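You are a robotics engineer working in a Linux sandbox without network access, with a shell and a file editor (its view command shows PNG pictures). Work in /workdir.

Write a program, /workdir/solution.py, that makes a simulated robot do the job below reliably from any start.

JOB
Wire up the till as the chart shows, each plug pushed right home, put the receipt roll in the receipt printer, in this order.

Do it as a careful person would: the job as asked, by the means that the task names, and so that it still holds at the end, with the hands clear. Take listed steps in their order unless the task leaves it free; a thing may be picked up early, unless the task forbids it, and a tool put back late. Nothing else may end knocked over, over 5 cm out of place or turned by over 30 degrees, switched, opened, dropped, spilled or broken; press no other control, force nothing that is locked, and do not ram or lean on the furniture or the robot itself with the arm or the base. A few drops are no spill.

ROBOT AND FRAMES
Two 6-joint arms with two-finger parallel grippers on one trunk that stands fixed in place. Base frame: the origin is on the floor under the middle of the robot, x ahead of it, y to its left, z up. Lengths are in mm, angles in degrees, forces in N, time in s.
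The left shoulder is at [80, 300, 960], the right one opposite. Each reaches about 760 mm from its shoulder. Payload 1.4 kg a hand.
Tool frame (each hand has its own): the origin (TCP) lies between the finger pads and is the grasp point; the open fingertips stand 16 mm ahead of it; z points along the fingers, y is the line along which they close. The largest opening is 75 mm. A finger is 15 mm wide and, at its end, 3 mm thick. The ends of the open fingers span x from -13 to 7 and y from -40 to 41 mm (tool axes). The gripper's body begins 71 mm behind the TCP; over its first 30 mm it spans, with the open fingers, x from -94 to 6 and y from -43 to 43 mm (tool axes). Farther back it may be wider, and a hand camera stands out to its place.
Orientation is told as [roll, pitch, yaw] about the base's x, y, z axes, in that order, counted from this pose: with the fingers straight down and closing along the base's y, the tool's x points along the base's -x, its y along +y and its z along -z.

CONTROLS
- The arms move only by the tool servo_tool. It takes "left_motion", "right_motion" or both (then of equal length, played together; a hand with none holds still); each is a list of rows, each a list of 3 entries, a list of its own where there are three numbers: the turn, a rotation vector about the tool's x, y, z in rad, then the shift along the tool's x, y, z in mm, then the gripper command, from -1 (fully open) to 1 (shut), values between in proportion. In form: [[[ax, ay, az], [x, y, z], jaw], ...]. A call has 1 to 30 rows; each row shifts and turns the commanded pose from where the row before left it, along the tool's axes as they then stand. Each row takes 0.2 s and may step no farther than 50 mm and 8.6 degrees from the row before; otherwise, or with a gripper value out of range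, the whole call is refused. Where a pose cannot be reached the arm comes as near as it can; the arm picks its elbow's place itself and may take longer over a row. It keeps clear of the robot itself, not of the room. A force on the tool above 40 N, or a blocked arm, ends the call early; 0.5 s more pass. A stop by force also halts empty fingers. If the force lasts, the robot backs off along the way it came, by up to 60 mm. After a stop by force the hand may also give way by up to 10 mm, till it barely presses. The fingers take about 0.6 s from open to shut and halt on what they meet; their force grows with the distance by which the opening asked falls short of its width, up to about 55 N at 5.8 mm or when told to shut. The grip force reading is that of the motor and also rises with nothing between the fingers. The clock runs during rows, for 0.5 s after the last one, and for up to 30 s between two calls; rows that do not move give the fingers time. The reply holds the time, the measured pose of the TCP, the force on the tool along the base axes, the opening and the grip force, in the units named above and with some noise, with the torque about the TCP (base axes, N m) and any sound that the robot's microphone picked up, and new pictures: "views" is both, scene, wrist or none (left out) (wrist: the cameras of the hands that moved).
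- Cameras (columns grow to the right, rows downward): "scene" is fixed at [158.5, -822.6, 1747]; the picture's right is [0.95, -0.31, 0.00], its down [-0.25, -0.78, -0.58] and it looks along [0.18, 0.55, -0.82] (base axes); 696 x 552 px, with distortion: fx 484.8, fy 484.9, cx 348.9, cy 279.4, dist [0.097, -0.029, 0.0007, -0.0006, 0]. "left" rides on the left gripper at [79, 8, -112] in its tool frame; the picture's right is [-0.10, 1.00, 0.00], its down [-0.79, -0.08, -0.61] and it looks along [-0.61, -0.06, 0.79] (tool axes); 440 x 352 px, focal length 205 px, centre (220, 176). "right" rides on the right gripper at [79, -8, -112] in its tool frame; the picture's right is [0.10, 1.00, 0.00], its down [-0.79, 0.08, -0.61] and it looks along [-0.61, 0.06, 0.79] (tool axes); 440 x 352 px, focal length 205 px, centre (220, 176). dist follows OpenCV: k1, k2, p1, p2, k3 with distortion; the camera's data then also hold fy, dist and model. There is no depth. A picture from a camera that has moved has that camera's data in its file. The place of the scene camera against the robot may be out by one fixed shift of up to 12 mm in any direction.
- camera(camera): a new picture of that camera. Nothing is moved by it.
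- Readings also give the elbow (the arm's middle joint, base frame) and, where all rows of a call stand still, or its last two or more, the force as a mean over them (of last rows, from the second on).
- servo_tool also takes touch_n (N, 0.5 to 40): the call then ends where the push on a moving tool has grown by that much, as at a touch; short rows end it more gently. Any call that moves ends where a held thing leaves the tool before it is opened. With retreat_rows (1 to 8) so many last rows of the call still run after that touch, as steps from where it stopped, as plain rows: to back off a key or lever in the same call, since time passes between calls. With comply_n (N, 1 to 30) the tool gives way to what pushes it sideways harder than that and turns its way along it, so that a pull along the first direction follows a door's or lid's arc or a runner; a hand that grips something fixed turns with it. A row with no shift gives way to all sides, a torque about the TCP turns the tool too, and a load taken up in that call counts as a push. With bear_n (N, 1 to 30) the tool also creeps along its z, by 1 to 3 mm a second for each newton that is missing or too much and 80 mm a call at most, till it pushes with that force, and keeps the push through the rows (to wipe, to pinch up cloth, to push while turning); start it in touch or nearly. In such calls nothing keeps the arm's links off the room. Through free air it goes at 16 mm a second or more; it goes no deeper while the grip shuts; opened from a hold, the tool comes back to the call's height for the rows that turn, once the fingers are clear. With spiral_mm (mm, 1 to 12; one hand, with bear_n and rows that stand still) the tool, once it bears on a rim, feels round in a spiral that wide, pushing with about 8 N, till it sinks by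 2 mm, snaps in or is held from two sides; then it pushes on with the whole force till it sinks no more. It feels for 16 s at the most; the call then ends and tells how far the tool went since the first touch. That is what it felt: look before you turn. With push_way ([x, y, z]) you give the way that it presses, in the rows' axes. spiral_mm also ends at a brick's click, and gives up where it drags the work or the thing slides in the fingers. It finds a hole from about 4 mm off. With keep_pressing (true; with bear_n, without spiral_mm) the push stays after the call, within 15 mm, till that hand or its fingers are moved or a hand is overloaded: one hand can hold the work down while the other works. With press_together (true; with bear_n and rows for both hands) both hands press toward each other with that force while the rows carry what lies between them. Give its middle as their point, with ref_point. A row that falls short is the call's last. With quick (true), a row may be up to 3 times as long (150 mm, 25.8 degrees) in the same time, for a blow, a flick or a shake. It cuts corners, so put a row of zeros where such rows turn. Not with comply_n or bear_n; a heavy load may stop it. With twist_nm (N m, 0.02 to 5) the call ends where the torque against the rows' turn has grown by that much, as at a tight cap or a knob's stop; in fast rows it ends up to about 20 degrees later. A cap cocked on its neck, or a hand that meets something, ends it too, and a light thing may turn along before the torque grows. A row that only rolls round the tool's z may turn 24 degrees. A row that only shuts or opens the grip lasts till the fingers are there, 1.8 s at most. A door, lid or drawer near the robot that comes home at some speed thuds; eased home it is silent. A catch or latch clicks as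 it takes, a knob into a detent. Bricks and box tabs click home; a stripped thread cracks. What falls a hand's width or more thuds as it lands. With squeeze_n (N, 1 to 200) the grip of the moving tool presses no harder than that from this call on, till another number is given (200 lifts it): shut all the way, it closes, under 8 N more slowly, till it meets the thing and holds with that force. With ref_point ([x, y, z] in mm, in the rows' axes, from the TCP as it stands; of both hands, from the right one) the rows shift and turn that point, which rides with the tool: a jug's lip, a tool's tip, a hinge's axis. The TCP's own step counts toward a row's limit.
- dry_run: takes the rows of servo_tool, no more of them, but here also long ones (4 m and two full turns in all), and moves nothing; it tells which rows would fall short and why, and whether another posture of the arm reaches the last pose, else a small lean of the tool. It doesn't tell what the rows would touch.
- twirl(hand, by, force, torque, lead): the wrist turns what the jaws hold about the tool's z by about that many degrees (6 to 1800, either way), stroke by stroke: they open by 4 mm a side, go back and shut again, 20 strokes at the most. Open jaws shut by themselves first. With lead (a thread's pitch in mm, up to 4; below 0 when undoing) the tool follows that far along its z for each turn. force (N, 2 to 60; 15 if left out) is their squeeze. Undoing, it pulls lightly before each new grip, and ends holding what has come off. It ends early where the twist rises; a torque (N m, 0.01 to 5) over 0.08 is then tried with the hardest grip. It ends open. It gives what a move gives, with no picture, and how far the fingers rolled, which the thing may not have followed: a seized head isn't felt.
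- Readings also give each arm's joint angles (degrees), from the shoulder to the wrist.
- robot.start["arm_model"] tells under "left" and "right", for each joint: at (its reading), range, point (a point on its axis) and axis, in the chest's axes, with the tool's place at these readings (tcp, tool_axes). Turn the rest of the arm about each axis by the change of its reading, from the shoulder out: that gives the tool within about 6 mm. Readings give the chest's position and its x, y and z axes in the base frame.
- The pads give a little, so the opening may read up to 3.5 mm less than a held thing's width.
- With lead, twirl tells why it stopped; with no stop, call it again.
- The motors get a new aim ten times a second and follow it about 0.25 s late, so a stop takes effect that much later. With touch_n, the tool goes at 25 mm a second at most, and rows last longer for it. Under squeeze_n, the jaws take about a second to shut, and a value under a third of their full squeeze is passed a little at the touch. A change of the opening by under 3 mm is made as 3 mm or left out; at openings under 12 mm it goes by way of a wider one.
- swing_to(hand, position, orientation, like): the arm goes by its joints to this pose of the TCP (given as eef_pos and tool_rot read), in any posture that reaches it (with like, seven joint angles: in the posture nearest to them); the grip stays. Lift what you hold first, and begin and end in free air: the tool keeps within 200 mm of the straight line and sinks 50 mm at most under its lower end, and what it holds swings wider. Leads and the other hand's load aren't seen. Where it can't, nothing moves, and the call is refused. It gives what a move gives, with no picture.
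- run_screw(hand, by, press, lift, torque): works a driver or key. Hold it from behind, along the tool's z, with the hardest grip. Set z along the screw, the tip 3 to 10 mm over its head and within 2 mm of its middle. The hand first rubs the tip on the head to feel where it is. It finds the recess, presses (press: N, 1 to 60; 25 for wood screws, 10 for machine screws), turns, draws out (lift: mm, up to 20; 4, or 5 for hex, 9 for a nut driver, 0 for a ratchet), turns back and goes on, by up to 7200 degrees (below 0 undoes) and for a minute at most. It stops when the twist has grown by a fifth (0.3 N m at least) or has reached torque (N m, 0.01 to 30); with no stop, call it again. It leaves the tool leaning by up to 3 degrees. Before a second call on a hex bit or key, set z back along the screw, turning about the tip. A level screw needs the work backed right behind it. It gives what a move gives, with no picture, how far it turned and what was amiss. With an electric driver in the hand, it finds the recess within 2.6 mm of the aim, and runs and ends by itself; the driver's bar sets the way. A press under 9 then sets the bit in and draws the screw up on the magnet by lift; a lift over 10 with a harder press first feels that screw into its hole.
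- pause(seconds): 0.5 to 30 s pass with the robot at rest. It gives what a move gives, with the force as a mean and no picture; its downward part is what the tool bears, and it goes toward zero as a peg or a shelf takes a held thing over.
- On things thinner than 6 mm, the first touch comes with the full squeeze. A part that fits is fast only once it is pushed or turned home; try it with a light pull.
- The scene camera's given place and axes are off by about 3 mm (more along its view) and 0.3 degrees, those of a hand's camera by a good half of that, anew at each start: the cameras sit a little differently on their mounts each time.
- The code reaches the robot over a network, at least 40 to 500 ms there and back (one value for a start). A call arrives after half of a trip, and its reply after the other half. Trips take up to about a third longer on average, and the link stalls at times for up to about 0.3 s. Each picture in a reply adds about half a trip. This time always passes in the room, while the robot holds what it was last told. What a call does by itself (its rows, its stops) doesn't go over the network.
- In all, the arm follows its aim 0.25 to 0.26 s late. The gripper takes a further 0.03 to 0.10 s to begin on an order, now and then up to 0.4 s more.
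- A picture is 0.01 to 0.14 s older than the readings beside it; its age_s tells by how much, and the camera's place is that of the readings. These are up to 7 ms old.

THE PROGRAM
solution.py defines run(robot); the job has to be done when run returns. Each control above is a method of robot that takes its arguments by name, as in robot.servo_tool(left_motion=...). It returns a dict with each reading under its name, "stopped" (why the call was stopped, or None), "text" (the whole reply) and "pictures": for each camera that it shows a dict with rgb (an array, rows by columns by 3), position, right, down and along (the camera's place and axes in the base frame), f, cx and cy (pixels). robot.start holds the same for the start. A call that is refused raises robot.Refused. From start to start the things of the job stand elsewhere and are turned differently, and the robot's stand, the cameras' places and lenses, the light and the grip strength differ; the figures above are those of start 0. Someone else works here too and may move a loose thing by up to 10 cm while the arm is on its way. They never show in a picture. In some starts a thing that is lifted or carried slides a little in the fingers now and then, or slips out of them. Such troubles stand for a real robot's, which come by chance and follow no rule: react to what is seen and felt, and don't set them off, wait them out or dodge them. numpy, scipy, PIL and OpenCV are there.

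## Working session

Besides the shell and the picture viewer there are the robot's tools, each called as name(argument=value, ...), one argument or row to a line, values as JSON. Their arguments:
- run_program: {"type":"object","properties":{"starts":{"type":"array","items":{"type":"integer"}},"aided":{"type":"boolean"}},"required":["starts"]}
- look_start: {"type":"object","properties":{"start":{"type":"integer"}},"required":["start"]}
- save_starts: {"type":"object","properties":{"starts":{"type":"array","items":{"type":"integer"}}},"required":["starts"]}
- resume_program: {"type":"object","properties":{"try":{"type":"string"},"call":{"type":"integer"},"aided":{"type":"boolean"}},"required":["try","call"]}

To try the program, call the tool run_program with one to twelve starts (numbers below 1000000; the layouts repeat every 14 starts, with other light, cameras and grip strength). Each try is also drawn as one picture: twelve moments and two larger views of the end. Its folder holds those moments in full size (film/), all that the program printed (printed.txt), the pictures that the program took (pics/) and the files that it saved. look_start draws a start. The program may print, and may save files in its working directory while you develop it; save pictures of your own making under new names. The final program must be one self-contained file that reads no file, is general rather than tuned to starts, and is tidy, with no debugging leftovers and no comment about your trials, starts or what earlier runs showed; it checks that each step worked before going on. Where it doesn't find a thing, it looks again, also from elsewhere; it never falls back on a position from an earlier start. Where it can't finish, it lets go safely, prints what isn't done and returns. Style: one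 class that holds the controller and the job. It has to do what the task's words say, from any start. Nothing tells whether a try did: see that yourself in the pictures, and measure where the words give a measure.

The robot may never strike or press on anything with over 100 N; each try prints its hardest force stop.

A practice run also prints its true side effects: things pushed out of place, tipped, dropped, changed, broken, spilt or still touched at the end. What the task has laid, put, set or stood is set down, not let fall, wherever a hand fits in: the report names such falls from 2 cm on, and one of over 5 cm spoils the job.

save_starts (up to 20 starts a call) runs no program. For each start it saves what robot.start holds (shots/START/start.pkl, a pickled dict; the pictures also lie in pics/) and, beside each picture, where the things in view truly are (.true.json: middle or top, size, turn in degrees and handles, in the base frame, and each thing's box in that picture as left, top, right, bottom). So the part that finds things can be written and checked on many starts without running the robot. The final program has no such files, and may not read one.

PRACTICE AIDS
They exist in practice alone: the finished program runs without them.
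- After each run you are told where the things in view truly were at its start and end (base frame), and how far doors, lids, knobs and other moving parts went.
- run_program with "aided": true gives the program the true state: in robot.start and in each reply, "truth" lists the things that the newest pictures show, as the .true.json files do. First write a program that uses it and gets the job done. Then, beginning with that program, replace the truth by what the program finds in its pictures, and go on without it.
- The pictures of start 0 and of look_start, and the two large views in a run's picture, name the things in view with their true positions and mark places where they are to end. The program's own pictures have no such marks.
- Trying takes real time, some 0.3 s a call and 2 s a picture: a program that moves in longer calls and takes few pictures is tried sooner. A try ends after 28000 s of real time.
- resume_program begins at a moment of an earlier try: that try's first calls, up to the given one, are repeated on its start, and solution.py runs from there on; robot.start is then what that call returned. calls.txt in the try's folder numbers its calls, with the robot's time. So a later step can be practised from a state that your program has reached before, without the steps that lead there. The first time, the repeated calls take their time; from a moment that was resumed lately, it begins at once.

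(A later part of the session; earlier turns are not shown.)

```bash
cd /workdir && ls -la . src dev && cat build.sh && wc -l src/*.py && cat src/a_model.py
```

```text
.:
total 120
drwxr-xr-x 10 agent agent  4096 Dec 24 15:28 .
drwxr-xr-x 22 root  root   4096 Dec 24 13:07 ..
drwxr-xr-x  2 agent agent  4096 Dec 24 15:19 __pycache__
-rwxr-xr-x  1 agent agent   306 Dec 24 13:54 build.sh
drwxr-xr-x  2 agent agent  4096 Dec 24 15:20 dev
drwxr-xr-x  2 agent agent  4096 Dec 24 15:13 pics
drwxr-xr-x 17 agent agent  4096 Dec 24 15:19 runs
drwxr-xr-x 36 agent agent  4096 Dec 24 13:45 shots
-rw-r--r--  1 agent agent 72919 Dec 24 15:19 solution.py
drwxr-xr-x  2 agent agent  4096 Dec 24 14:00 src
drwxr-xr-x  2 agent agent  4096 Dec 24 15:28 src_v1
drwxr-xr-x  3 agent agent  4096 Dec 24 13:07 start0

dev:
total 612
drwxr-xr-x  2 agent agent   4096 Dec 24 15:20 .
drwxr-xr-x 10 agent agent   4096 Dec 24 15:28 ..
-rw-r--r--  1 agent agent 259719 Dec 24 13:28 D.pkl
-rw-r--r--  1 agent agent    516 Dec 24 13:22 avg.py
-rw-r--r--  1 agent agent 148740 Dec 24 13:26 ba.pkl
-rw-r--r--  1 agent agent   1730 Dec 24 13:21 ba0.py
-rw-r--r--  1 agent agent   2422 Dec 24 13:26 ba1.py
-rw-r--r--  1 agent agent   1755 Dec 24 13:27 base.py
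-rw-r--r--  1 agent agent   1444 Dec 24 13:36 boxes.py
-rwxr-xr-x  1 agent agent    321 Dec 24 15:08 brief.sh
-rw-r--r--  1 agent agent   2941 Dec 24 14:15 common.py
-rw-r--r--  1 agent agent   3756 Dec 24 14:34 dbg.py
-rw-r--r--  1 agent agent   6905 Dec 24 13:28 direct.py
-rw-r--r--  1 agent agent   1013 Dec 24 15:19 exp.py
-rw-r--r--  1 agent agent   1256 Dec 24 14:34 fake.py
-rw-r--r--  1 agent agent   1084 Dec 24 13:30 ff.py
-rw-r--r--  1 agent agent    616 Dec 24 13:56 gaps.py
-rw-r--r--  1 agent agent    714 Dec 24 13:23 gm.py
-rwxr-xr-x  1 agent agent    424 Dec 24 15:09 ins.sh
-rw-r--r--  1 agent agent    554 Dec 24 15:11 jump.py
-rw-r--r--  1 agent agent   2688 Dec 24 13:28 kfit.py
-rw-r--r--  1 agent agent   1792 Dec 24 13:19 kin.py
-rw-r--r--  1 agent agent   1122 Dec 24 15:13 lay.py
-rw-r--r--  1 agent agent  68150 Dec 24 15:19 main.py
-rw-r--r--  1 agent agent      0 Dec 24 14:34 none.py
-rw-r--r--  1 agent agent   1096 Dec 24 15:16 pickfit.py
-rw-r--r--  1 agent agent   4576 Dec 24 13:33 plug0.py
-rw-r--r--  1 agent agent   1816 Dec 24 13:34 plug1.py
-rw-r--r--  1 agent agent    469 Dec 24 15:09 show.py
-rw-r--r--  1 agent agent   1046 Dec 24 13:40 stiff.py
-rw-r--r--  1 agent agent    743 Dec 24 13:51 t1.py
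-rw-r--r--  1 agent agent   1044 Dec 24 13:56 t2.py
-rw-r--r--  1 agent agent   1721 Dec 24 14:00 t3.py
-rw-r--r--  1 agent agent    742 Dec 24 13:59 t4.py
-rw-r--r--  1 agent agent   1107 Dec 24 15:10 tcpx.py
-rw-r--r--  1 agent agent   3893 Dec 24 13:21 track0.py
-rw-r--r--  1 agent agent    733 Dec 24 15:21 walk.py

src:
total 88
drwxr-xr-x  2 agent agent  4096 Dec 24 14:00 .
drwxr-xr-x 10 agent agent  4096 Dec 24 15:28 ..
-rw-r--r--  1 agent agent  9795 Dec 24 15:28 a_model.py
-rw-r--r--  1 agent agent  4747 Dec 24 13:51 b_scene.py
-rw-r--r--  1 agent agent  7909 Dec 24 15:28 c_marks.py
-rw-r--r--  1 agent agent 10740 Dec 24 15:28 d_plugs.py
-rw-r--r--  1 agent agent 19277 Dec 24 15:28 e_core.py
-rw-r--r--  1 agent agent 18485 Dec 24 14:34 f_job.py
#!/bin/bash
# build.sh [extra dev file]: src/*.py -> dev/main.py ; solution.py = main + dbg + extra ; "final" = main only
cd /workdir; cat src/*.py > dev/main.py
if [ "$1" = final ]; then cp dev/main.py solution.py; else cat dev/main.py dev/dbg.py dev/$1 > solution.py; fi
python -m py_compile solution.py
  226 src/a_model.py
   90 src/b_scene.py
  145 src/c_marks.py
  202 src/d_plugs.py
  339 src/e_core.py
  341 src/f_job.py
 1343 total
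"""Wire up the till as its chart shows, then put the receipt roll in the printer.

Lengths are in mm. Poses are 4 x 4 matrices, given in the till's frame unless named otherwise:
its origin is on the table under the till's POWER socket, x points into the devices, y to the
left and z up. A plug's own x points along its nose, from the middle of its body.
"""
from collections import Counter, namedtuple
from itertools import islice, product
from types import SimpleNamespace

import cv2
import numpy as np
from scipy.linalg import block_diag
from scipy.spatial.transform import Rotation
from scipy.special import ndtr

# ---------------------------------------------------------------- what the things are like

TABLE_HEIGHT = 740.0
LIGHT, DARK = (170, 175, 175), (42, 43, 47)
PAINT = {"white": (225, 225, 220), "yellow": (225, 185, 25), "red": (185, 40, 40),
         "green": (35, 130, 60), "blue": (38, 88, 195)}
HOLE = {"white": (5.5, 5.5), "yellow": (12.8, 8.8), "red": (12.8, 8.8), "green": (13, 5.4), "blue": (13, 5.4)}

# The chart joins the two sockets of each colour. Name: colour, place, shade of the face.
SOCKETS = {
    "till POWER": ("white", np.array([0, -0.4, 103]), LIGHT),
    "till PRINTER": ("yellow", np.array([0, -50.2, 103]), LIGHT),
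    "till DRAWER": ("red", np.array([0, -100, 103]), LIGHT),
    "till CARDS": ("green", np.array([0, -149.8, 103]), LIGHT),
    "till SCANNER": ("blue", np.array([0, -199.6, 103]), LIGHT),
    "power supply": ("white", np.array([0, 235, 30]), DARK),
    "receipt printer": ("yellow", np.array([0, 130, 40]), DARK),
    "cash drawer": ("red", np.array([0, -160, 40]), DARK),
    "card reader": ("green", np.array([0, -305, 40]), LIGHT),
    "scanner": ("blue", np.array([0, -415, 40]), DARK),
}

# Outer boxes of the bolted-down devices: low corner, high corner, shade.
DEVICES = {
    "power supply": ((0, 200, 0), (110, 270, 58), DARK),
    "receipt printer": ((0, 72, 0), (160, 188, 74), DARK),
    "cash drawer": ((0, -240, 0), (330, 40, 80), DARK),
    "till": ((0, -235, 80), (135, 35, 146), LIGHT),
    "card reader": ((0, -342, 0), (125, -266, 68), LIGHT),
    "scanner": ((0, -458, 0), (90, -372, 80), DARK),
    "scanner's head": ((15, -458, 80), (90, -372, 150), DARK),
}
# The screen and the chart, the wall, and the table without its top skin, which the fingertips may touch.
BACKGROUND = [((200, -240, 0), (500, 500, 450)), ((-300, 490, -740), (500, 600, 900)), ((-240, -900, -99), (500, 490, -5))]
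DRAWER_LOOP = ((-195, -225, -20), (20, -50, 50))  # the part of the table over which the drawer's lead will hang

# A plug's body: length, width, height and edge radius; then the length of its nose.
PLUG = {"white": (30, 13, 13, 1.2, 10), "yellow": (28, 16, 14, 2.0, 13), "red": (28, 16, 14, 2.0, 13),
        "green": (30, 17, 11, 1.5, 9), "blue": (30, 17, 11, 1.5, 9)}
SLEEVE, LEAD_LENGTH = 12.0, 300.0
ROLL_RADIUS, ROLL_WIDTH = 23.5, 57.0
BAY = np.array([54.0, 130.3, 40.0])  # the middle of a roll that lies in the printer

# ---------------------------------------------------------------- what the hand is like

# Corners of a finger in the tool frame, with y counted outward from its inner face.
FINGER = np.array([(7.5, 0, 14.5), (0, 0, 16.3), (-17, 0, 1), (-45, 0, -40), (-58, 0, -70), (14, 0, -70),
                   (7.5, 3, 14.5), (0, 3, 16.3), (14, 22, -70), (14, 22, -55), (-58, 22, -70)], float)
PAD = np.array([2.0, 0.0, 8.0])  # the middle of the patch with which the fingertips hold a plug
GRIPPER_ROW = 236  # a hand camera's picture shows only the gripper from this row on
FULL_OPENING = 75.0

# How far off these may be: the till's first guessed pose; then, for each arm, its joints' zeros,
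# its stand and its camera's mount. What is left of a joint's error drifts with posture, or is play.
ERROR_SPREAD = np.array([25, 25, 1.5, 0.1, 0.1, 5] + 2 * ([3] * 6 + [1.5] * 3 + [1.5] * 3 + [0.25] * 3))
DRIFT, PLAY = 0.25, 0.12

# ---------------------------------------------------------------- geometry

FINGERS_DOWN = np.diag([-1.0, 1.0, -1.0])


def frame(position=(0, 0, 0), axes=np.eye(3)):
    pose = np.eye(4)
    pose[:3, :3], pose[:3, 3] = axes, position
    return pose


def inverse(pose):
    return frame(-pose[:3, 3] @ pose[:3, :3], pose[:3, :3].T)


def carry(pose, points):
    return np.asarray(points) @ pose[:3, :3].T + pose[:3, 3]


def shifted(pose, shift):
    return frame(pose[:3, 3] + shift, pose[:3, :3])


def turn(vector):
    """The rotation matrix of a rotation vector in radians."""
    return cv2.Rodrigues(np.array(vector, float))[0]


def turn_vector(axes):
    return Rotation.from_matrix(axes).as_rotvec()


def euler(roll=0.0, pitch=0.0, yaw=0.0):
    return Rotation.from_euler("xyz", [roll, pitch, yaw], degrees=True).as_matrix()


def heading(pose):
    return np.degrees(np.arctan2(pose[1, 0], pose[0, 0]))


def distance(pose, other):
    return np.linalg.norm(pose[:3, 3] - other[:3, 3])


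def nudged(pose, step):
    """The pose shifted by step[:3] and turned about its origin by step[3:] degrees."""
    return frame(pose[:3, 3] + step[:3], turn(np.radians(step[3:])) @ pose[:3, :3])


def difference(goal, pose):
    """The step that nudges pose onto goal."""
    return np.r_[goal[:3, 3] - pose[:3, 3], np.degrees(turn_vector(goal[:3, :3] @ pose[:3, :3].T))]


def between(start, goal, shift, angle):
    """Evenly spaced poses after start up to goal, at most shift mm and angle degrees apart."""
    step = difference(goal, start)
    count = max(1, int(np.ceil(max(np.linalg.norm(step[:3]) / shift, np.linalg.norm(step[3:]) / angle))))
    return [nudged(start, step * (i + 1) / count) for i in range(count)]


def spread(*deviations):
    """The covariance of independent errors."""
    return np.diag(np.square(deviations, dtype=float))


def lattice(*axes):
    return np.stack(np.meshgrid(*axes, indexing="ij"), -1).astype(float)


def box_distance(points, low, high):
    """Signed distance of the points from a box."""
    outside = np.maximum(np.subtract(low, points), np.subtract(points, high))
    return np.linalg.norm(np.maximum(outside, 0), axis=-1) + np.minimum(outside.max(-1), 0)


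def forward(arm, joints):
    """Tool pose in the base frame at these joint angles, and its change with each angle (per degree)."""
    axes, shift, hinges, points = np.eye(3), np.zeros(3), [], []
    for axis, point, angle in zip(arm.axes, arm.points, np.radians(joints - arm.zero)):
        hinges.append(axes @ axis)
        points.append(axes @ point + shift)
        step = turn(axis * angle)
        shift, axes = shift + axes @ (point - step @ point), axes @ step
    pose = frame(shift, axes) @ arm.tool
    return pose, np.vstack([np.radians(np.cross(hinges, pose[:3, 3] - np.array(points))).T, np.transpose(hinges)])


def solve_joints(arm, goal, joints, spare=6):
    """Joint angles near the given ones for a tool pose in the base frame, and the miss that remains."""
    scale = np.array([1, 1, 1, 3, 3, 3.0])
    for _ in range(25):
        pose, jacobian = forward(arm, joints)
        miss, jacobian = difference(goal, pose) * scale, jacobian * scale[:, None]
        if np.abs(miss).max() < 0.003:
            break
        step = np.linalg.solve(jacobian.T @ jacobian + 0.01 * np.eye(6), jacobian.T @ miss)
        joints = np.clip(joints + step * min(1, 25 / np.abs(step).max()), arm.limits[0] + spare, arm.limits[1] - spare)
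    return joints, np.linalg.norm(miss)


def hand_axes(yaw=0.0, tilt=0.0, lean=0.0):
    """The hand's axes with its fingers tilted forward, then leant to the left, then turned."""
    return euler(lean, 0, yaw) @ euler(pitch=-tilt) @ FINGERS_DOWN


def finger_corners(opening):
    """The corners of the two fingers in the tool frame."""
    return np.array([(FINGER + [0, opening / 2, 0]) * [1, side, 1] for side in (1, -1)])


def hand_balls(opening):
    """Centres and radii of balls that outline the hand, with its wrist and its camera, in the tool frame."""
    corners = finger_corners(opening)
    edges = [np.linspace(corners[:, a], corners[:, b], 6)
             for a, b in ((2, 3), (3, 4), (0, 5), (6, 9), (7, 10), (1, 2), (8, 10))]
    body = lattice(np.linspace(-94, 10, 9), np.linspace(-46, 46, 3), [-71, -101])
    rack = lattice(np.linspace(-94, -76, 5), [-30, 0, 30], [-51])
    points = np.vstack([np.reshape(part, (-1, 3)) for part in (edges, body, rack)])
    round_parts = [(-43, 0, -130, 36), (-43, 0, -170, 45), (-43, 0, -235, 48),
                   (82, 0, -116, 24), (55, 0, -114, 10), (30, 0, -114, 10)]
    return np.vstack([np.c_[points, np.zeros(len(points))], round_parts])


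def girth(kind, pose):
    """How wide and how high a plug or the roll is as it lies at this pose."""
    if kind == "roll":
        return ROLL_WIDTH, 2 * ROLL_RADIUS
    return PLUG[kind][1:3] if abs(pose[2, 2]) > 0.7 else PLUG[kind][2:0:-1]


def lying(kind, x, y, yaw, roll=0.0):
    """The pose of a plug on the table."""
    axes = euler(roll, 0, yaw)
    return frame((x, y, girth(kind, axes)[1] / 2), axes)


def grip_pose(kind, pose, grip):
    """The hand's pose for a grip on a plug or the roll that lies at this pose."""
    axes = euler(yaw=heading(pose)) @ hand_axes(grip.skew, grip.tilt, grip.lean)
    hand = frame(carry(pose, (grip.slide, 0, 0)) - axes @ PAD, axes)
    if kind == "roll":
        return shifted(hand, [0, 0, grip.lift])
    width, height = girth(kind, pose)
    lowest = carry(hand, finger_corners(width + grip.room))[..., 2].min()
    return shifted(hand, [0, 0, pose[2, 3] - height / 2 + grip.lift - lowest])


def seated(socket, depth, offset=(0, 0)):
    """The pose of a plug whose nose is so deep in a socket, or that far off it in y and z."""
    colour, place, _ = SOCKETS[socket]
    return frame(place + [depth - PLUG[colour][0] / 2 - PLUG[colour][4], *offset])
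```

```bash
cd /workdir && cat src/b_*.py src/c_marks.py
```

```text
# ---------------------------------------------------------------- pictures
# A view is a picture with its camera's pose and a mask of the pixels that are free of the robot.


def make_view(picture):
    axes = np.column_stack([picture["right"], picture["down"], picture["along"]])
    return SimpleNamespace(
        image=picture["rgb"].astype(np.float32), free=np.ones(picture["rgb"].shape[:2], np.float32),
        pose=frame(picture["position"], Rotation.from_matrix(axes).as_matrix()),
        focal=np.array([picture["f"], picture.get("fy", picture["f"])], float),
        centre=np.array([picture["cx"], picture["cy"]]) - 0.5, distortion=picture.get("dist", (0, 0))[:2])


def project(view, points, camera=None):
    """The pixels at which points appear, for the view's own camera pose unless another is given."""
    local = carry(inverse(view.pose if camera is None else camera), points)
    plane = local[..., :2] / np.maximum(local[..., 2:], 1)
    square = np.minimum((plane ** 2).sum(-1, keepdims=True), 2)
    return plane * (1 + view.distortion[0] * square + view.distortion[1] * square ** 2) * view.focal + view.centre


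def sample(image, pixels):
    pixels = np.clip(pixels, -9, 9999).astype(np.float32)
    return cv2.remap(image, pixels[..., 0], pixels[..., 1], cv2.INTER_LINEAR)


def blurred(image, sigma):
    return cv2.GaussianBlur(image.astype(np.float32), (0, 0), sigma)


def cover(mask, pixels, margin):
    """Clear the mask over the convex hull of these pixels."""
    hull = cv2.convexHull(np.clip(pixels, -3000, 3000).round().astype(np.int32))
    cv2.fillConvexPoly(mask, hull, 0)
    cv2.polylines(mask, [hull], True, 0, 2 * margin + 1)


def hidden(points, eye, boxes):
    """Which points have one of the boxes between them and the eye."""
    way = eye - points
    way = np.where(np.abs(way) < 1e-6, 1e-6, way)
    result = np.zeros(points.shape[:-1], bool)
    for low, high, *_ in boxes:
        a, b = (low - points) / way, (high - points) / way
        enter, leave = np.minimum(a, b).max(-1), np.maximum(a, b).min(-1)
        result |= (enter < leave) & (leave > 1e-3) & (enter < 1)
    return result


def rough_places(views):
    """Likely poses of the till in the base frame, best first, from the pattern of dark, light and table."""
    table = lattice([-150, -90, -45, -14, 20, 60, 110], np.r_[-560:440:30], [0]).reshape(-1, 3)
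    points = [table[np.min([box_distance(table, *box[:2]) for box in DEVICES.values()], 0) > 8]]
    looks = [(0.2, 1.0)] * len(points[0])
    for low, high, shade in DEVICES.values():
        for axis, place in ((2, high[2] + 1), (0, low[0] - 1), (1, low[1] - 1), (1, high[1] + 1)):
            spans = [np.linspace(a + 12, b - 12, max(2, int((b - a) / 32))) for a, b in zip(low, high)]
            spans[0] = spans[0][spans[0] < 170]
            spans[axis] = [place]
            points.append(lattice(*spans).reshape(-1, 3))
            looks += [(1.0 if shade == LIGHT else -1.0, 0.0)] * len(points[-1])
    points, looks = np.vstack(points), np.float32(looks)
    logs = [np.log(blurred(view.image, 2) + 8) for view in views]
    features = [np.dstack([log.mean(2), np.clip(log[..., 2] - log[..., 0], -0.05, 0.5), view.free])
                for log, view in zip(logs, views)]

    def match(view, feature, origins, axes):
        shown = ~hidden(points, (view.pose[:3, 3] - origins.mean(0)) @ axes, DEVICES.values())
        seen = sample(feature, project(view, origins[:, None] + points[shown] @ axes.T))
        weight = (seen[..., 2] > 0.99) + np.float32(1e-6)
        total, score = weight.sum(1), 0
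        for channel in range(2):
            a, b = (v - ((v * weight).sum(1) / total)[:, None] for v in (seen[..., channel], looks[shown, channel]))
            score += (a * b * weight).sum(1) / np.sqrt((a * a * weight).sum(1) * (b * b * weight).sum(1) + 1e-6)
        return score * np.minimum(total / 150, 1)

    def best(xs, ys, yaws):
        origins = lattice(xs, ys, [TABLE_HEIGHT]).reshape(-1, 3)
        scores = [sum(match(*pair, origins, euler(yaw=yaw)) for pair in zip(views, features)) for yaw in yaws]
        return sorted(((s.max(), *origins[s.argmax(), :2], yaw) for s, yaw in zip(scores, yaws)), reverse=True)

    rough = [place for y in range(-500, 600, 200)
             for place in best(np.r_[250:750:25], np.r_[y - 100:y + 100:25], np.r_[-60:61:5])]
    places = []
    for _, x, y, yaw in sorted(rough, reverse=True):
        if len(places) < 4 and all(np.hypot(x - p[1], y - p[2]) + 8 * abs(yaw - p[3]) > 120 for p in places):
            places.append(best(x + np.r_[-25:26:5], y + np.r_[-25:26:5], yaw + np.r_[-5:6])[0])
    return [frame((x, y, TABLE_HEIGHT), euler(yaw=yaw)) for _, x, y, yaw in sorted(places, reverse=True)]


# ---------------------------------------------------------------- the camera's pose from the sockets' marks


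def draw_mark(name, y, z, blur):
    """The look of a socket with its painted frame and label at these places on its face."""
    colour, _, shade = SOCKETS[name]

    def patch(width, height, up=0.0):
        return ((ndtr((y + width / 2) / blur[0]) - ndtr((y - width / 2) / blur[0]))
                * (ndtr((z - up + height / 2) / blur[1]) - ndtr((z - up - height / 2) / blur[1])))[..., None]

    ink = (25, 25, 25) if colour in ("white", "yellow") else (230, 230, 230)
    face, paint, ink, rim, hole = (np.array([shade, PAINT[colour], ink, (105,) * 3, (22,) * 3]) / 255) ** 2.2
    width, height = HOLE[colour]
    light = (face + (patch(30.85, 23.75) - patch(28.35, 21.25) + patch(45.75, 11.95, 20.5)) * (paint - face)
             + patch(41, 7, 20.5) * 0.3 * (ink - paint)
             + patch(width + 1.5, height + 1.5) * (rim - face) + patch(width, height) * (hole - rim))
    return np.maximum(light, 1e-4) ** (1 / 2.2)


def footprint(view, camera, place):
    """How far a pixel reaches along y and z on the devices' faces at this place."""
    if carry(inverse(camera), place)[2] < 50 or camera[0, 3] > -30:
        return np.full(2, np.inf)
    pixels = project(view, place + np.array([(0, 0, 0), (0, 1, 0), (0, 0, 1)]), camera)
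    return np.linalg.norm(np.linalg.pinv((pixels[1:] - pixels[0]).T), axis=1)


def spot_mark(view, name, reach):
    """The pixel of a socket, sought within reach mm of where it should be, or None."""
    place = SOCKETS[name][1]
    size = footprint(view, view.pose, place)
    if size.max() > 3.5:
        return None
    points = lattice([0], np.r_[-24 - reach:25 + reach], np.r_[-15 - reach:29 + reach])[0]
    pixels = project(view, place + points)
    free = (sample(view.free, pixels) > 0.99).astype(np.float32)
    if free.mean() < 0.15:
        return None
    inner = points[reach:-reach, reach:-reach]
    mark = blurred(draw_mark(name, inner[..., 1], inner[..., 2], 0.8 * size), 1.2)
    image, ones = blurred(sample(view.image, pixels), 1.2) / 255, np.ones(mark.shape[:2], np.float32)

    def total(a, b):
        return cv2.matchTemplate(a * free, np.ascontiguousarray(b), cv2.TM_CCORR)

    count = np.maximum(total(1, ones), 1)
    both = seen = drawn = 0
    for a, b in zip(cv2.split(image), cv2.split(mark)):
        sum_a, sum_b = total(a, ones), total(1, b)
        both += total(a, b) - sum_a * sum_b / count
        seen += total(a * a, ones) - sum_a ** 2 / count
        drawn += total(1, b * b) - sum_b ** 2 / count
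    score = both / np.sqrt(np.maximum(seen * drawn, 1e-3)) * (count > 0.6 * ones.size)
    i, j = np.unravel_index(score.argmax(), score.shape)
    if score[i, j] < 0.7 or min(i, j) == 0 or max(i, j) == 2 * reach:
        return None
    return project(view, place + [0, i - reach, j - reach])


def pose_from_spots(view, spots, prior, trust):
    """The camera pose that puts most of the spotted sockets on their pixels, and how many those are."""
    places, pixels = np.array([SOCKETS[name][1] for name in spots]), np.array(list(spots.values()))

    def fit(chosen):
        camera = prior
        for _ in range(3):
            now = project(view, places[chosen], camera).ravel()
            slope = np.transpose([project(view, places[chosen], nudged(camera, e / 100)).ravel() - now
                                  for e in np.eye(6)]) * 100
            pull = slope.T @ (pixels[chosen].ravel() - now) - trust @ difference(camera, prior)
            camera = nudged(camera, np.linalg.solve(slope.T @ slope + trust, pull))
        step = difference(camera, prior)
        miss = np.linalg.norm(project(view, places, camera) - pixels, axis=1)
        return np.minimum(miss ** 2, 25).sum() + step @ trust @ step, camera, np.flatnonzero(miss < 5)

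    pairs = [[i, j] for i in range(len(places)) for j in range(max(0, i - 2), i + 1)]
    agreeing = min(map(fit, pairs), key=lambda result: result[0])[2]
    return (fit(agreeing)[1] if len(agreeing) else prior), len(agreeing)


def compare_mark(view, image, name, blur):
    """Normal equations for the camera step that lays a drawn mark on the picture, or None if it is not seen."""
    place, (eye, axes) = SOCKETS[name][1], (view.pose[:3, 3], view.pose[:3, :3])
    size = footprint(view, view.pose, place)
    if size.max() > 3:
        return None
    corners = project(view, place + lattice([0], [-25, 25], [-15, 29]).reshape(-1, 3))
    low, high = (np.clip(c, 0, image.shape[1::-1]).astype(int) for c in (corners.min(0), corners.max(0) + 2))
    rows, columns = (index.ravel() for index in np.mgrid[low[1]:high[1], low[0]:high[0]])
    rays = np.c_[(np.c_[columns, rows] - view.centre) / view.focal, np.ones(len(rows))] @ axes.T
    rays *= -eye[0] / np.maximum(rays[:, :1], 1e-6)
    _, y, z = (eye + rays - place).T
    used = (abs(y) < np.where(z < 12, 19, 24.5)) & (z > -14.5) & (z < 28.5) & (view.free[rows, columns] > 0)
    if used.sum() * size.prod() < 180:
        return None
    rays, y, z, seen = rays[used], y[used], z[used], image[rows[used], columns[used]]
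    mark, along_y, along_z = (draw_mark(name, y + a, z + b, size * blur) for a, b in ((0, 0), (0.05, 0), (0, 0.05)))
    plain = (abs(y) > 21) | (abs(z - 20.5) > 4.5)
    weight = start = np.where(plain, 1, 0.05)
    for _ in range(3):
        error, gain = np.empty_like(mark), np.empty(3)
        for c in range(3):
            terms = np.c_[mark[:, c], np.ones(len(y)), mark[:, c] * y / 25, mark[:, c] * z / 25]
            normal = (terms.T * weight) @ terms + np.diag([1e-9, 0.002, 1e-9, 1e-9]) * len(y)
            lighting = np.linalg.solve(normal, (terms.T * weight) @ seen[:, c])
            error[:, c], gain[c] = seen[:, c] - terms @ lighting, lighting[0]
        length = np.linalg.norm(error, axis=1)
        scale = max(2.5 * np.median(length[plain]), 6)
        weight = start / (1 + (length / scale) ** 2) ** 2
    contrast = weight @ ((seen - np.average(seen, 0, weight)) ** 2).sum(1)
    if weight @ length ** 2 > 0.5 * contrast or gain.min() <= 0:
        return None
    slide = np.eye(3)[1:] - rays[:, 1:, None] / rays[:, :1, None] * np.eye(3)[0]
    slide = np.concatenate([slide, np.radians(np.cross(rays[:, None], slide))], 2)
    slope = (np.stack([along_y - mark, along_z - mark], 2) / 0.05 * gain[:, None] @ slide).reshape(-1, 6)
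    weighted = slope.T * np.repeat(weight, 3) / (2 * scale) ** 2
    return weighted @ slope, weighted @ error.ravel()


def track(view, covariance):
    """Correct view.pose by the sockets in sight; gives how many they are, the pose measured and its covariance."""
    prior, trust = view.pose, np.linalg.inv(covariance)
    deviations = np.sqrt(np.diag(covariance))
    doubt = deviations[:3].max() + 4.5 * deviations[3:].max()
    for reach in ([60] if doubt > 12 else []) + ([14] if doubt > 1.2 else []):
        spots = {name: pixel for name in SOCKETS if (pixel := spot_mark(view, name, reach)) is not None}
        if spots:
            view.pose, _ = pose_from_spots(view, spots, prior, trust)
    for blur in (2, 1.2, 0.8, 0.8):
        image = blurred(view.image, np.sqrt(blur ** 2 - 0.63))
        marks = [mark for name in SOCKETS if (mark := compare_mark(view, image, name, blur)) is not None]
        if not marks:
            break
        normal, pull = (sum(parts) for parts in zip(*marks))
        noise = np.linalg.inv(normal + 1e-3 * np.diag(np.diag(trust)))
        measured = nudged(view.pose, noise @ pull)
        view.pose = nudged(view.pose, np.linalg.solve(normal + trust, pull - trust @ difference(view.pose, prior)))
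    step = difference(view.pose, prior)
    if len(marks) < (4 if doubt > 12 else 2 if doubt > 5 else 1) or step @ trust @ step > 100:
        view.pose = prior
        return 0, None, None
    return len(marks), measured, noise + spread(0.1, 0.1, 0.1, 0.03, 0.03, 0.03)
```

```bash
cd /workdir && cat src/d_plugs.py
```

```text
# ---------------------------------------------------------------- plugs and the roll in pictures

# How each paint differs from the table in log(red / green) and log(blue / green).
HUE = {"white": (0.145, -0.16), "yellow": (0.43, -2.0), "red": (1.7, -0.22),
       "green": (-0.95, -0.95), "blue": (-0.55, 0.55)}
# Weights of red, green and blue that make a plug stand out from the table, the fingers and the devices.
TINT = {"yellow": (0.3, 0.7, -1), "red": (1, -0.9, -0.1), "green": (-0.6, 1, -0.5), "blue": (-1, -0.6, 1)}
TABLE_GRID = lattice(np.r_[-270:70:1.5], np.r_[-700:500:1.5], [7])[:, :, 0]

# A thing's pose, the share of its outline that the picture bears out, and the pose's covariance.
Fit = namedtuple("Fit", "pose share covariance")


def plug_parts(colour):
    """The corners of a plug's body and those of its nose."""
    length, width, height, _, nose = PLUG[colour]
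    corners = lattice(*[[-0.5, 0.5]] * 3).reshape(-1, 3)
    return corners * [length, width, height], corners * [nose, *HOLE[colour]] + [(length + nose) / 2, 0, 0]


def grid_cells(points):
    """The points as pixels of a map over TABLE_GRID."""
    return (points[..., 1::-1] - TABLE_GRID[0, 0, 1::-1]) / 1.5


def in_sight(view, points):
    shown = (sample(view.free, project(view, points)) > 0.99) & (carry(inverse(view.pose), points)[..., 2] > 60)
    boxes = [(np.subtract(low, 3), np.add(high, 3)) for low, high, _ in DEVICES.values()]
    shown[shown] = ~hidden(points[shown], view.pose[:3, 3], boxes)
    return shown


def hues(view):
    log = np.log(blurred(view.image, 0.7) + 4)
    return log[..., ::2] - log[..., 1:2]


def table_hue(view):
    """The table's hue in this view, or None if it shows too little of it from above."""
    points = TABLE_GRID[40:160:5, 70:-40:5]
    way = view.pose[:3, 3] - points
    seen = sample(hues(view), project(view, points))[in_sight(view, points) & (way[..., 2] > np.hypot(*way.T[:2]).T)]
    return np.median(seen, 0) if len(seen) > 500 else None


def paint_in(view, colour):
    """How much each pixel looks like this paint, from 0 to 1."""
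    hue, way = hues(view) - view.table, np.array(HUE[colour])
    if colour == "white":
        level = cv2.medianBlur(view.image[..., 0].astype(np.uint8), 101) + 4.0
        paint = (np.clip(2.2 - 12 * np.linalg.norm(hue - way, axis=2), 0, 1)
                 * np.clip(3 * blurred(view.image[..., 0], 0.7) / level - 2.6, 0, 1))
    else:
        along, across = hue @ way / (way @ way), hue @ [way[1], -way[0]] / (way @ way)
        paint = np.clip(4 * along - 1, 0, 1) * np.clip(4 - 7 * abs(across) / np.maximum(along, 0.1), 0, 1)
    return (paint * view.free).astype(np.float32)


def plug_blobs(paint, colour):
    """Rough poses of the plugs in a map of one paint over TABLE_GRID."""
    _, width, height, _, _ = PLUG[colour]
    thick = blurred(paint, 2.7)
    peaks = (thick == cv2.dilate(thick, np.ones((15, 15)))) & (thick > 0.55)
    parts = [(lattice(np.r_[-12:13:4], [-4, 0, 4], [0]), 1.0), (lattice([-19, -22, -25], [0], [0]), 0.4),
             (lattice(np.r_[-24:25:8], [-width / 2 - 7, width / 2 + 7], [0]), -1.0),
             (lattice([-23, 23], [-6, 6], [0]), -0.4), (lattice([23, 29, 33], [0], [0]), -0.3)]
    points = np.vstack([part.reshape(-1, 3) for part, _ in parts])
    weights = np.concatenate([np.full(part[..., 0].size, weight / part[..., 0].size) for part, weight in parts])
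    yaws = np.r_[0:360:10]
    turned = np.array([points @ euler(yaw=yaw).T for yaw in yaws])
    found = []
    for peak in TABLE_GRID[peaks][np.argsort(-thick[peaks])[:10]]:
        centres = (peak + lattice(np.r_[-8:9:2], np.r_[-8:9:2], [0])).reshape(-1, 3)
        cells = grid_cells(centres[:, None, None] + turned).reshape(-1, len(points), 2)
        scores = (sample(paint, cells) @ weights).reshape(len(centres), -1)
        i, j = np.unravel_index(scores.argmax(), scores.shape)
        if scores[i, j] > 0.6 and all(np.linalg.norm(centres[i] - pose[:3, 3]) > 12 for pose in found):
            found.append(frame((*centres[i, :2], height / 2), euler(yaw=yaws[j])))
    return found


def shape_of(thing):
    """The corners of a plug's or the roll's core, the radius that rounds them, and the balls of a plug's sleeve."""
    if thing == "roll":
        rim = np.array([euler(pitch=angle)[0] * (ROLL_RADIUS - 0.5) for angle in range(0, 360, 15)])
        return np.vstack([rim + [0, side * (ROLL_WIDTH / 2 - 0.5), 0] for side in (1, -1)]), 0.5, np.zeros((0, 4))
    length, width, height, radius, _ = PLUG[thing]
    corners = lattice(*[[-1, 1]] * 3).reshape(-1, 3) * (np.array([length, width, height]) / 2 - radius)
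    return corners, radius, np.linspace((-length / 2, 0, 0, 4), (-length / 2 - SLEEVE, 0, 0, 3), 9)


def outline_of(view, pose, thing):
    """Points of a thing's core, the picture's directions from them to its outline, and how far out that lies."""
    corners, radius, sleeve = shape_of(thing)
    pixels = project(view, carry(pose, corners)).astype(np.float32)
    hull = cv2.convexHull(pixels, returnPoints=False).ravel()
    scale = view.focal[0] / max(carry(inverse(view.pose), pose[:3, 3])[2], 30)
    balls, outline = project(view, carry(pose, sleeve[:, :3])), []

    def square_to(way):
        return np.array([way[1], -way[0]]) / max(np.linalg.norm(way), 1e-6)

    for a, b in zip(hull, np.roll(hull, -1)):
        out = square_to(pixels[b] - pixels[a])
        out *= np.sign(out @ (pixels[a] - pixels.mean(0)))
        count = int(np.linalg.norm(pixels[b] - pixels[a]) / 1.5)
        for share in (np.arange(count) + 0.5) / max(count, 1):
            edge = pixels[a] + share * (pixels[b] - pixels[a]) + out * radius * scale
            if (np.linalg.norm(edge - balls, axis=1) > sleeve[:, 3] * scale + 1.5).all():
                outline.append([*(corners[a] + share * (corners[b] - corners[a])), *out, radius])
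    for (*point, girth), pixel in zip(sleeve[1:-1], balls[1:-1]):
        for out in np.outer((1, -1), square_to(balls[-1] - balls[0])):
            if cv2.pointPolygonTest(pixels[hull], tuple(pixel + out * girth * scale), True) < -2 - radius * scale:
                outline.append([*point, *out, girth])
    points, outs, radii = np.split(np.reshape(outline, (-1, 6)), [3, 5], axis=1)
    return points, outs, radii[:, 0]


def signal_of(view, thing):
    """A grey picture in which this thing is bright, and what lies around it is near or under zero."""
    if thing == "roll":
        return blurred(paint_in(view, "white") * 100, 1)
    red, blue = np.exp(view.table)
    return blurred(view.image @ TINT.get(thing, (0.3, 0.7, -(0.3 * red + 0.7) / blue)), 0.6)


def fit_outline(view, guess, thing, covariance, reaches=(5, 3, 2, 1.5)):
    """Lay a thing's outline on the picture, from a guess with this covariance in the thing's own axes."""
    signal = signal_of(view, thing)
    step, trust = np.zeros(6), np.linalg.inv(covariance)

    def posed(change):
        return guess @ nudged(np.eye(4), change)

    def outline(change):
        placed = carry(posed(change), points)
        depth = np.maximum(carry(inverse(view.pose), placed)[:, 2], 30)
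        return project(view, placed) + outs * (radii * view.focal[0] / depth)[:, None]

    for reach in reaches:
        points, outs, radii = outline_of(view, posed(step), thing)
        if len(points) < 12:
            return Fit(guess, 0.0, covariance)
        lines = outline(step)[:, None] + np.arange(-reach - 2.5, reach + 2.51, 0.5)[:, None] * outs[:, None]
        profile, each = sample(signal, lines), np.arange(len(points))
        fall = profile[:, 2:-6] - profile[:, 6:-2]
        edginess = fall * np.clip(1 - np.maximum(profile[:, 8:], 0) / np.maximum(profile[:, :-8], 1), 0, 1)
        at = edginess[:, 1:-1].argmax(1) + 1
        for _ in range(2):
            at = np.clip(at + np.argmax([fall[each, at + k] for k in (-1, 0, 1)], 0) - 1, 1, fall.shape[1] - 2)
        a, b, c = (fall[each, at + k] for k in (-1, 0, 1))
        exact = np.clip(0.5 * (a - c) / np.minimum(a - 2 * b + c, -1e-6), -1, 1)
        edges = lines[each, at + 4] + outs * 0.5 * exact[:, None]
        found = ((sample(view.free, lines).min(1) > 0.5)
                 & (edginess[each, at] > max(3, 0.25 * np.percentile(edginess.max(1), 70))))
        for _ in range(4):
            miss = ((edges - outline(step)) * outs).sum(1)
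            slope = np.transpose([((edges - outline(step + e / 100)) * outs).sum(1) - miss for e in np.eye(6)]) * 100
            weighted = slope.T * found / (1 + (miss / (0.3 * reach)) ** 2) / 0.8 ** 2
            covariance = np.linalg.inv(weighted @ slope + trust)
            step = step - covariance @ (weighted @ miss + trust @ step)
    return Fit(posed(step), np.mean(found & (abs(miss) < 0.67 * reaches[-1])), covariance)


def best_fit(fits):
    return max(fits, key=lambda fit: fit.share)


def fit_lying(view, guess, colour, shifts=((0, 0),)):
    """Fit a plug that lies flat or on its side near a guess, starting from these shifts of it."""
    flat, on_side = (best_fit(fit_outline(view, lying(colour, *carry(guess, (*shift, 0))[:2], heading(guess), roll), colour,
                                          spread(5, *((5, 2.5, 2, 2, 8) if roll == 0 else (2.5, 5, 2, 8, 2))), (7, 4, 2.5, 1.5))
                              for shift in shifts) for roll in (0, 90))
    return on_side if on_side.share > flat.share + 0.15 else flat


def spot_roll(view):
    """The fit of the roll on the table or on its cradle, or None."""
    points = TABLE_GRID[::2, ::2] + [0, 0, 20]
    paint = blurred(sample(paint_in(view, "white"), project(view, points)) * in_sight(view, points), 4)
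    if paint.max() < 0.6:
        return None
    place = points.reshape(-1, 3)[paint.argmax()]
    fit = best_fit(fit_outline(view, frame(place, euler(yaw=yaw)), "roll", spread(12, 12, 2.5, 0.5, 0.5, 15), (12, 7, 4, 2.5))
                   for yaw in range(-90, 90, 30))
    return fit if fit.share > 0.45 else None


def read_table(view, covered):
    """What a view shows of the table, leaving out the bodies whose corners are given.

    Gives where it is in sight, the map of each paint, and the plugs as (colour, fit)."""
    mask = np.ones_like(view.free)
    for corners in covered:
        if carry(inverse(view.pose), corners)[:, 2].min() > 30:
            cover(mask, project(view, corners), 4)
    pixels = project(view, TABLE_GRID)
    shown = in_sight(view, TABLE_GRID) & (sample(mask, pixels) > 0.99)
    paints = {colour: sample(paint_in(view, colour), pixels) * shown for colour in PAINT}
    fits = [(colour, fit_lying(view, guess, colour)) for colour in PAINT for guess in plug_blobs(paints[colour], colour)]
    return shown, paints, [(colour, fit) for colour, fit in fits if fit.share > 0.5]
```

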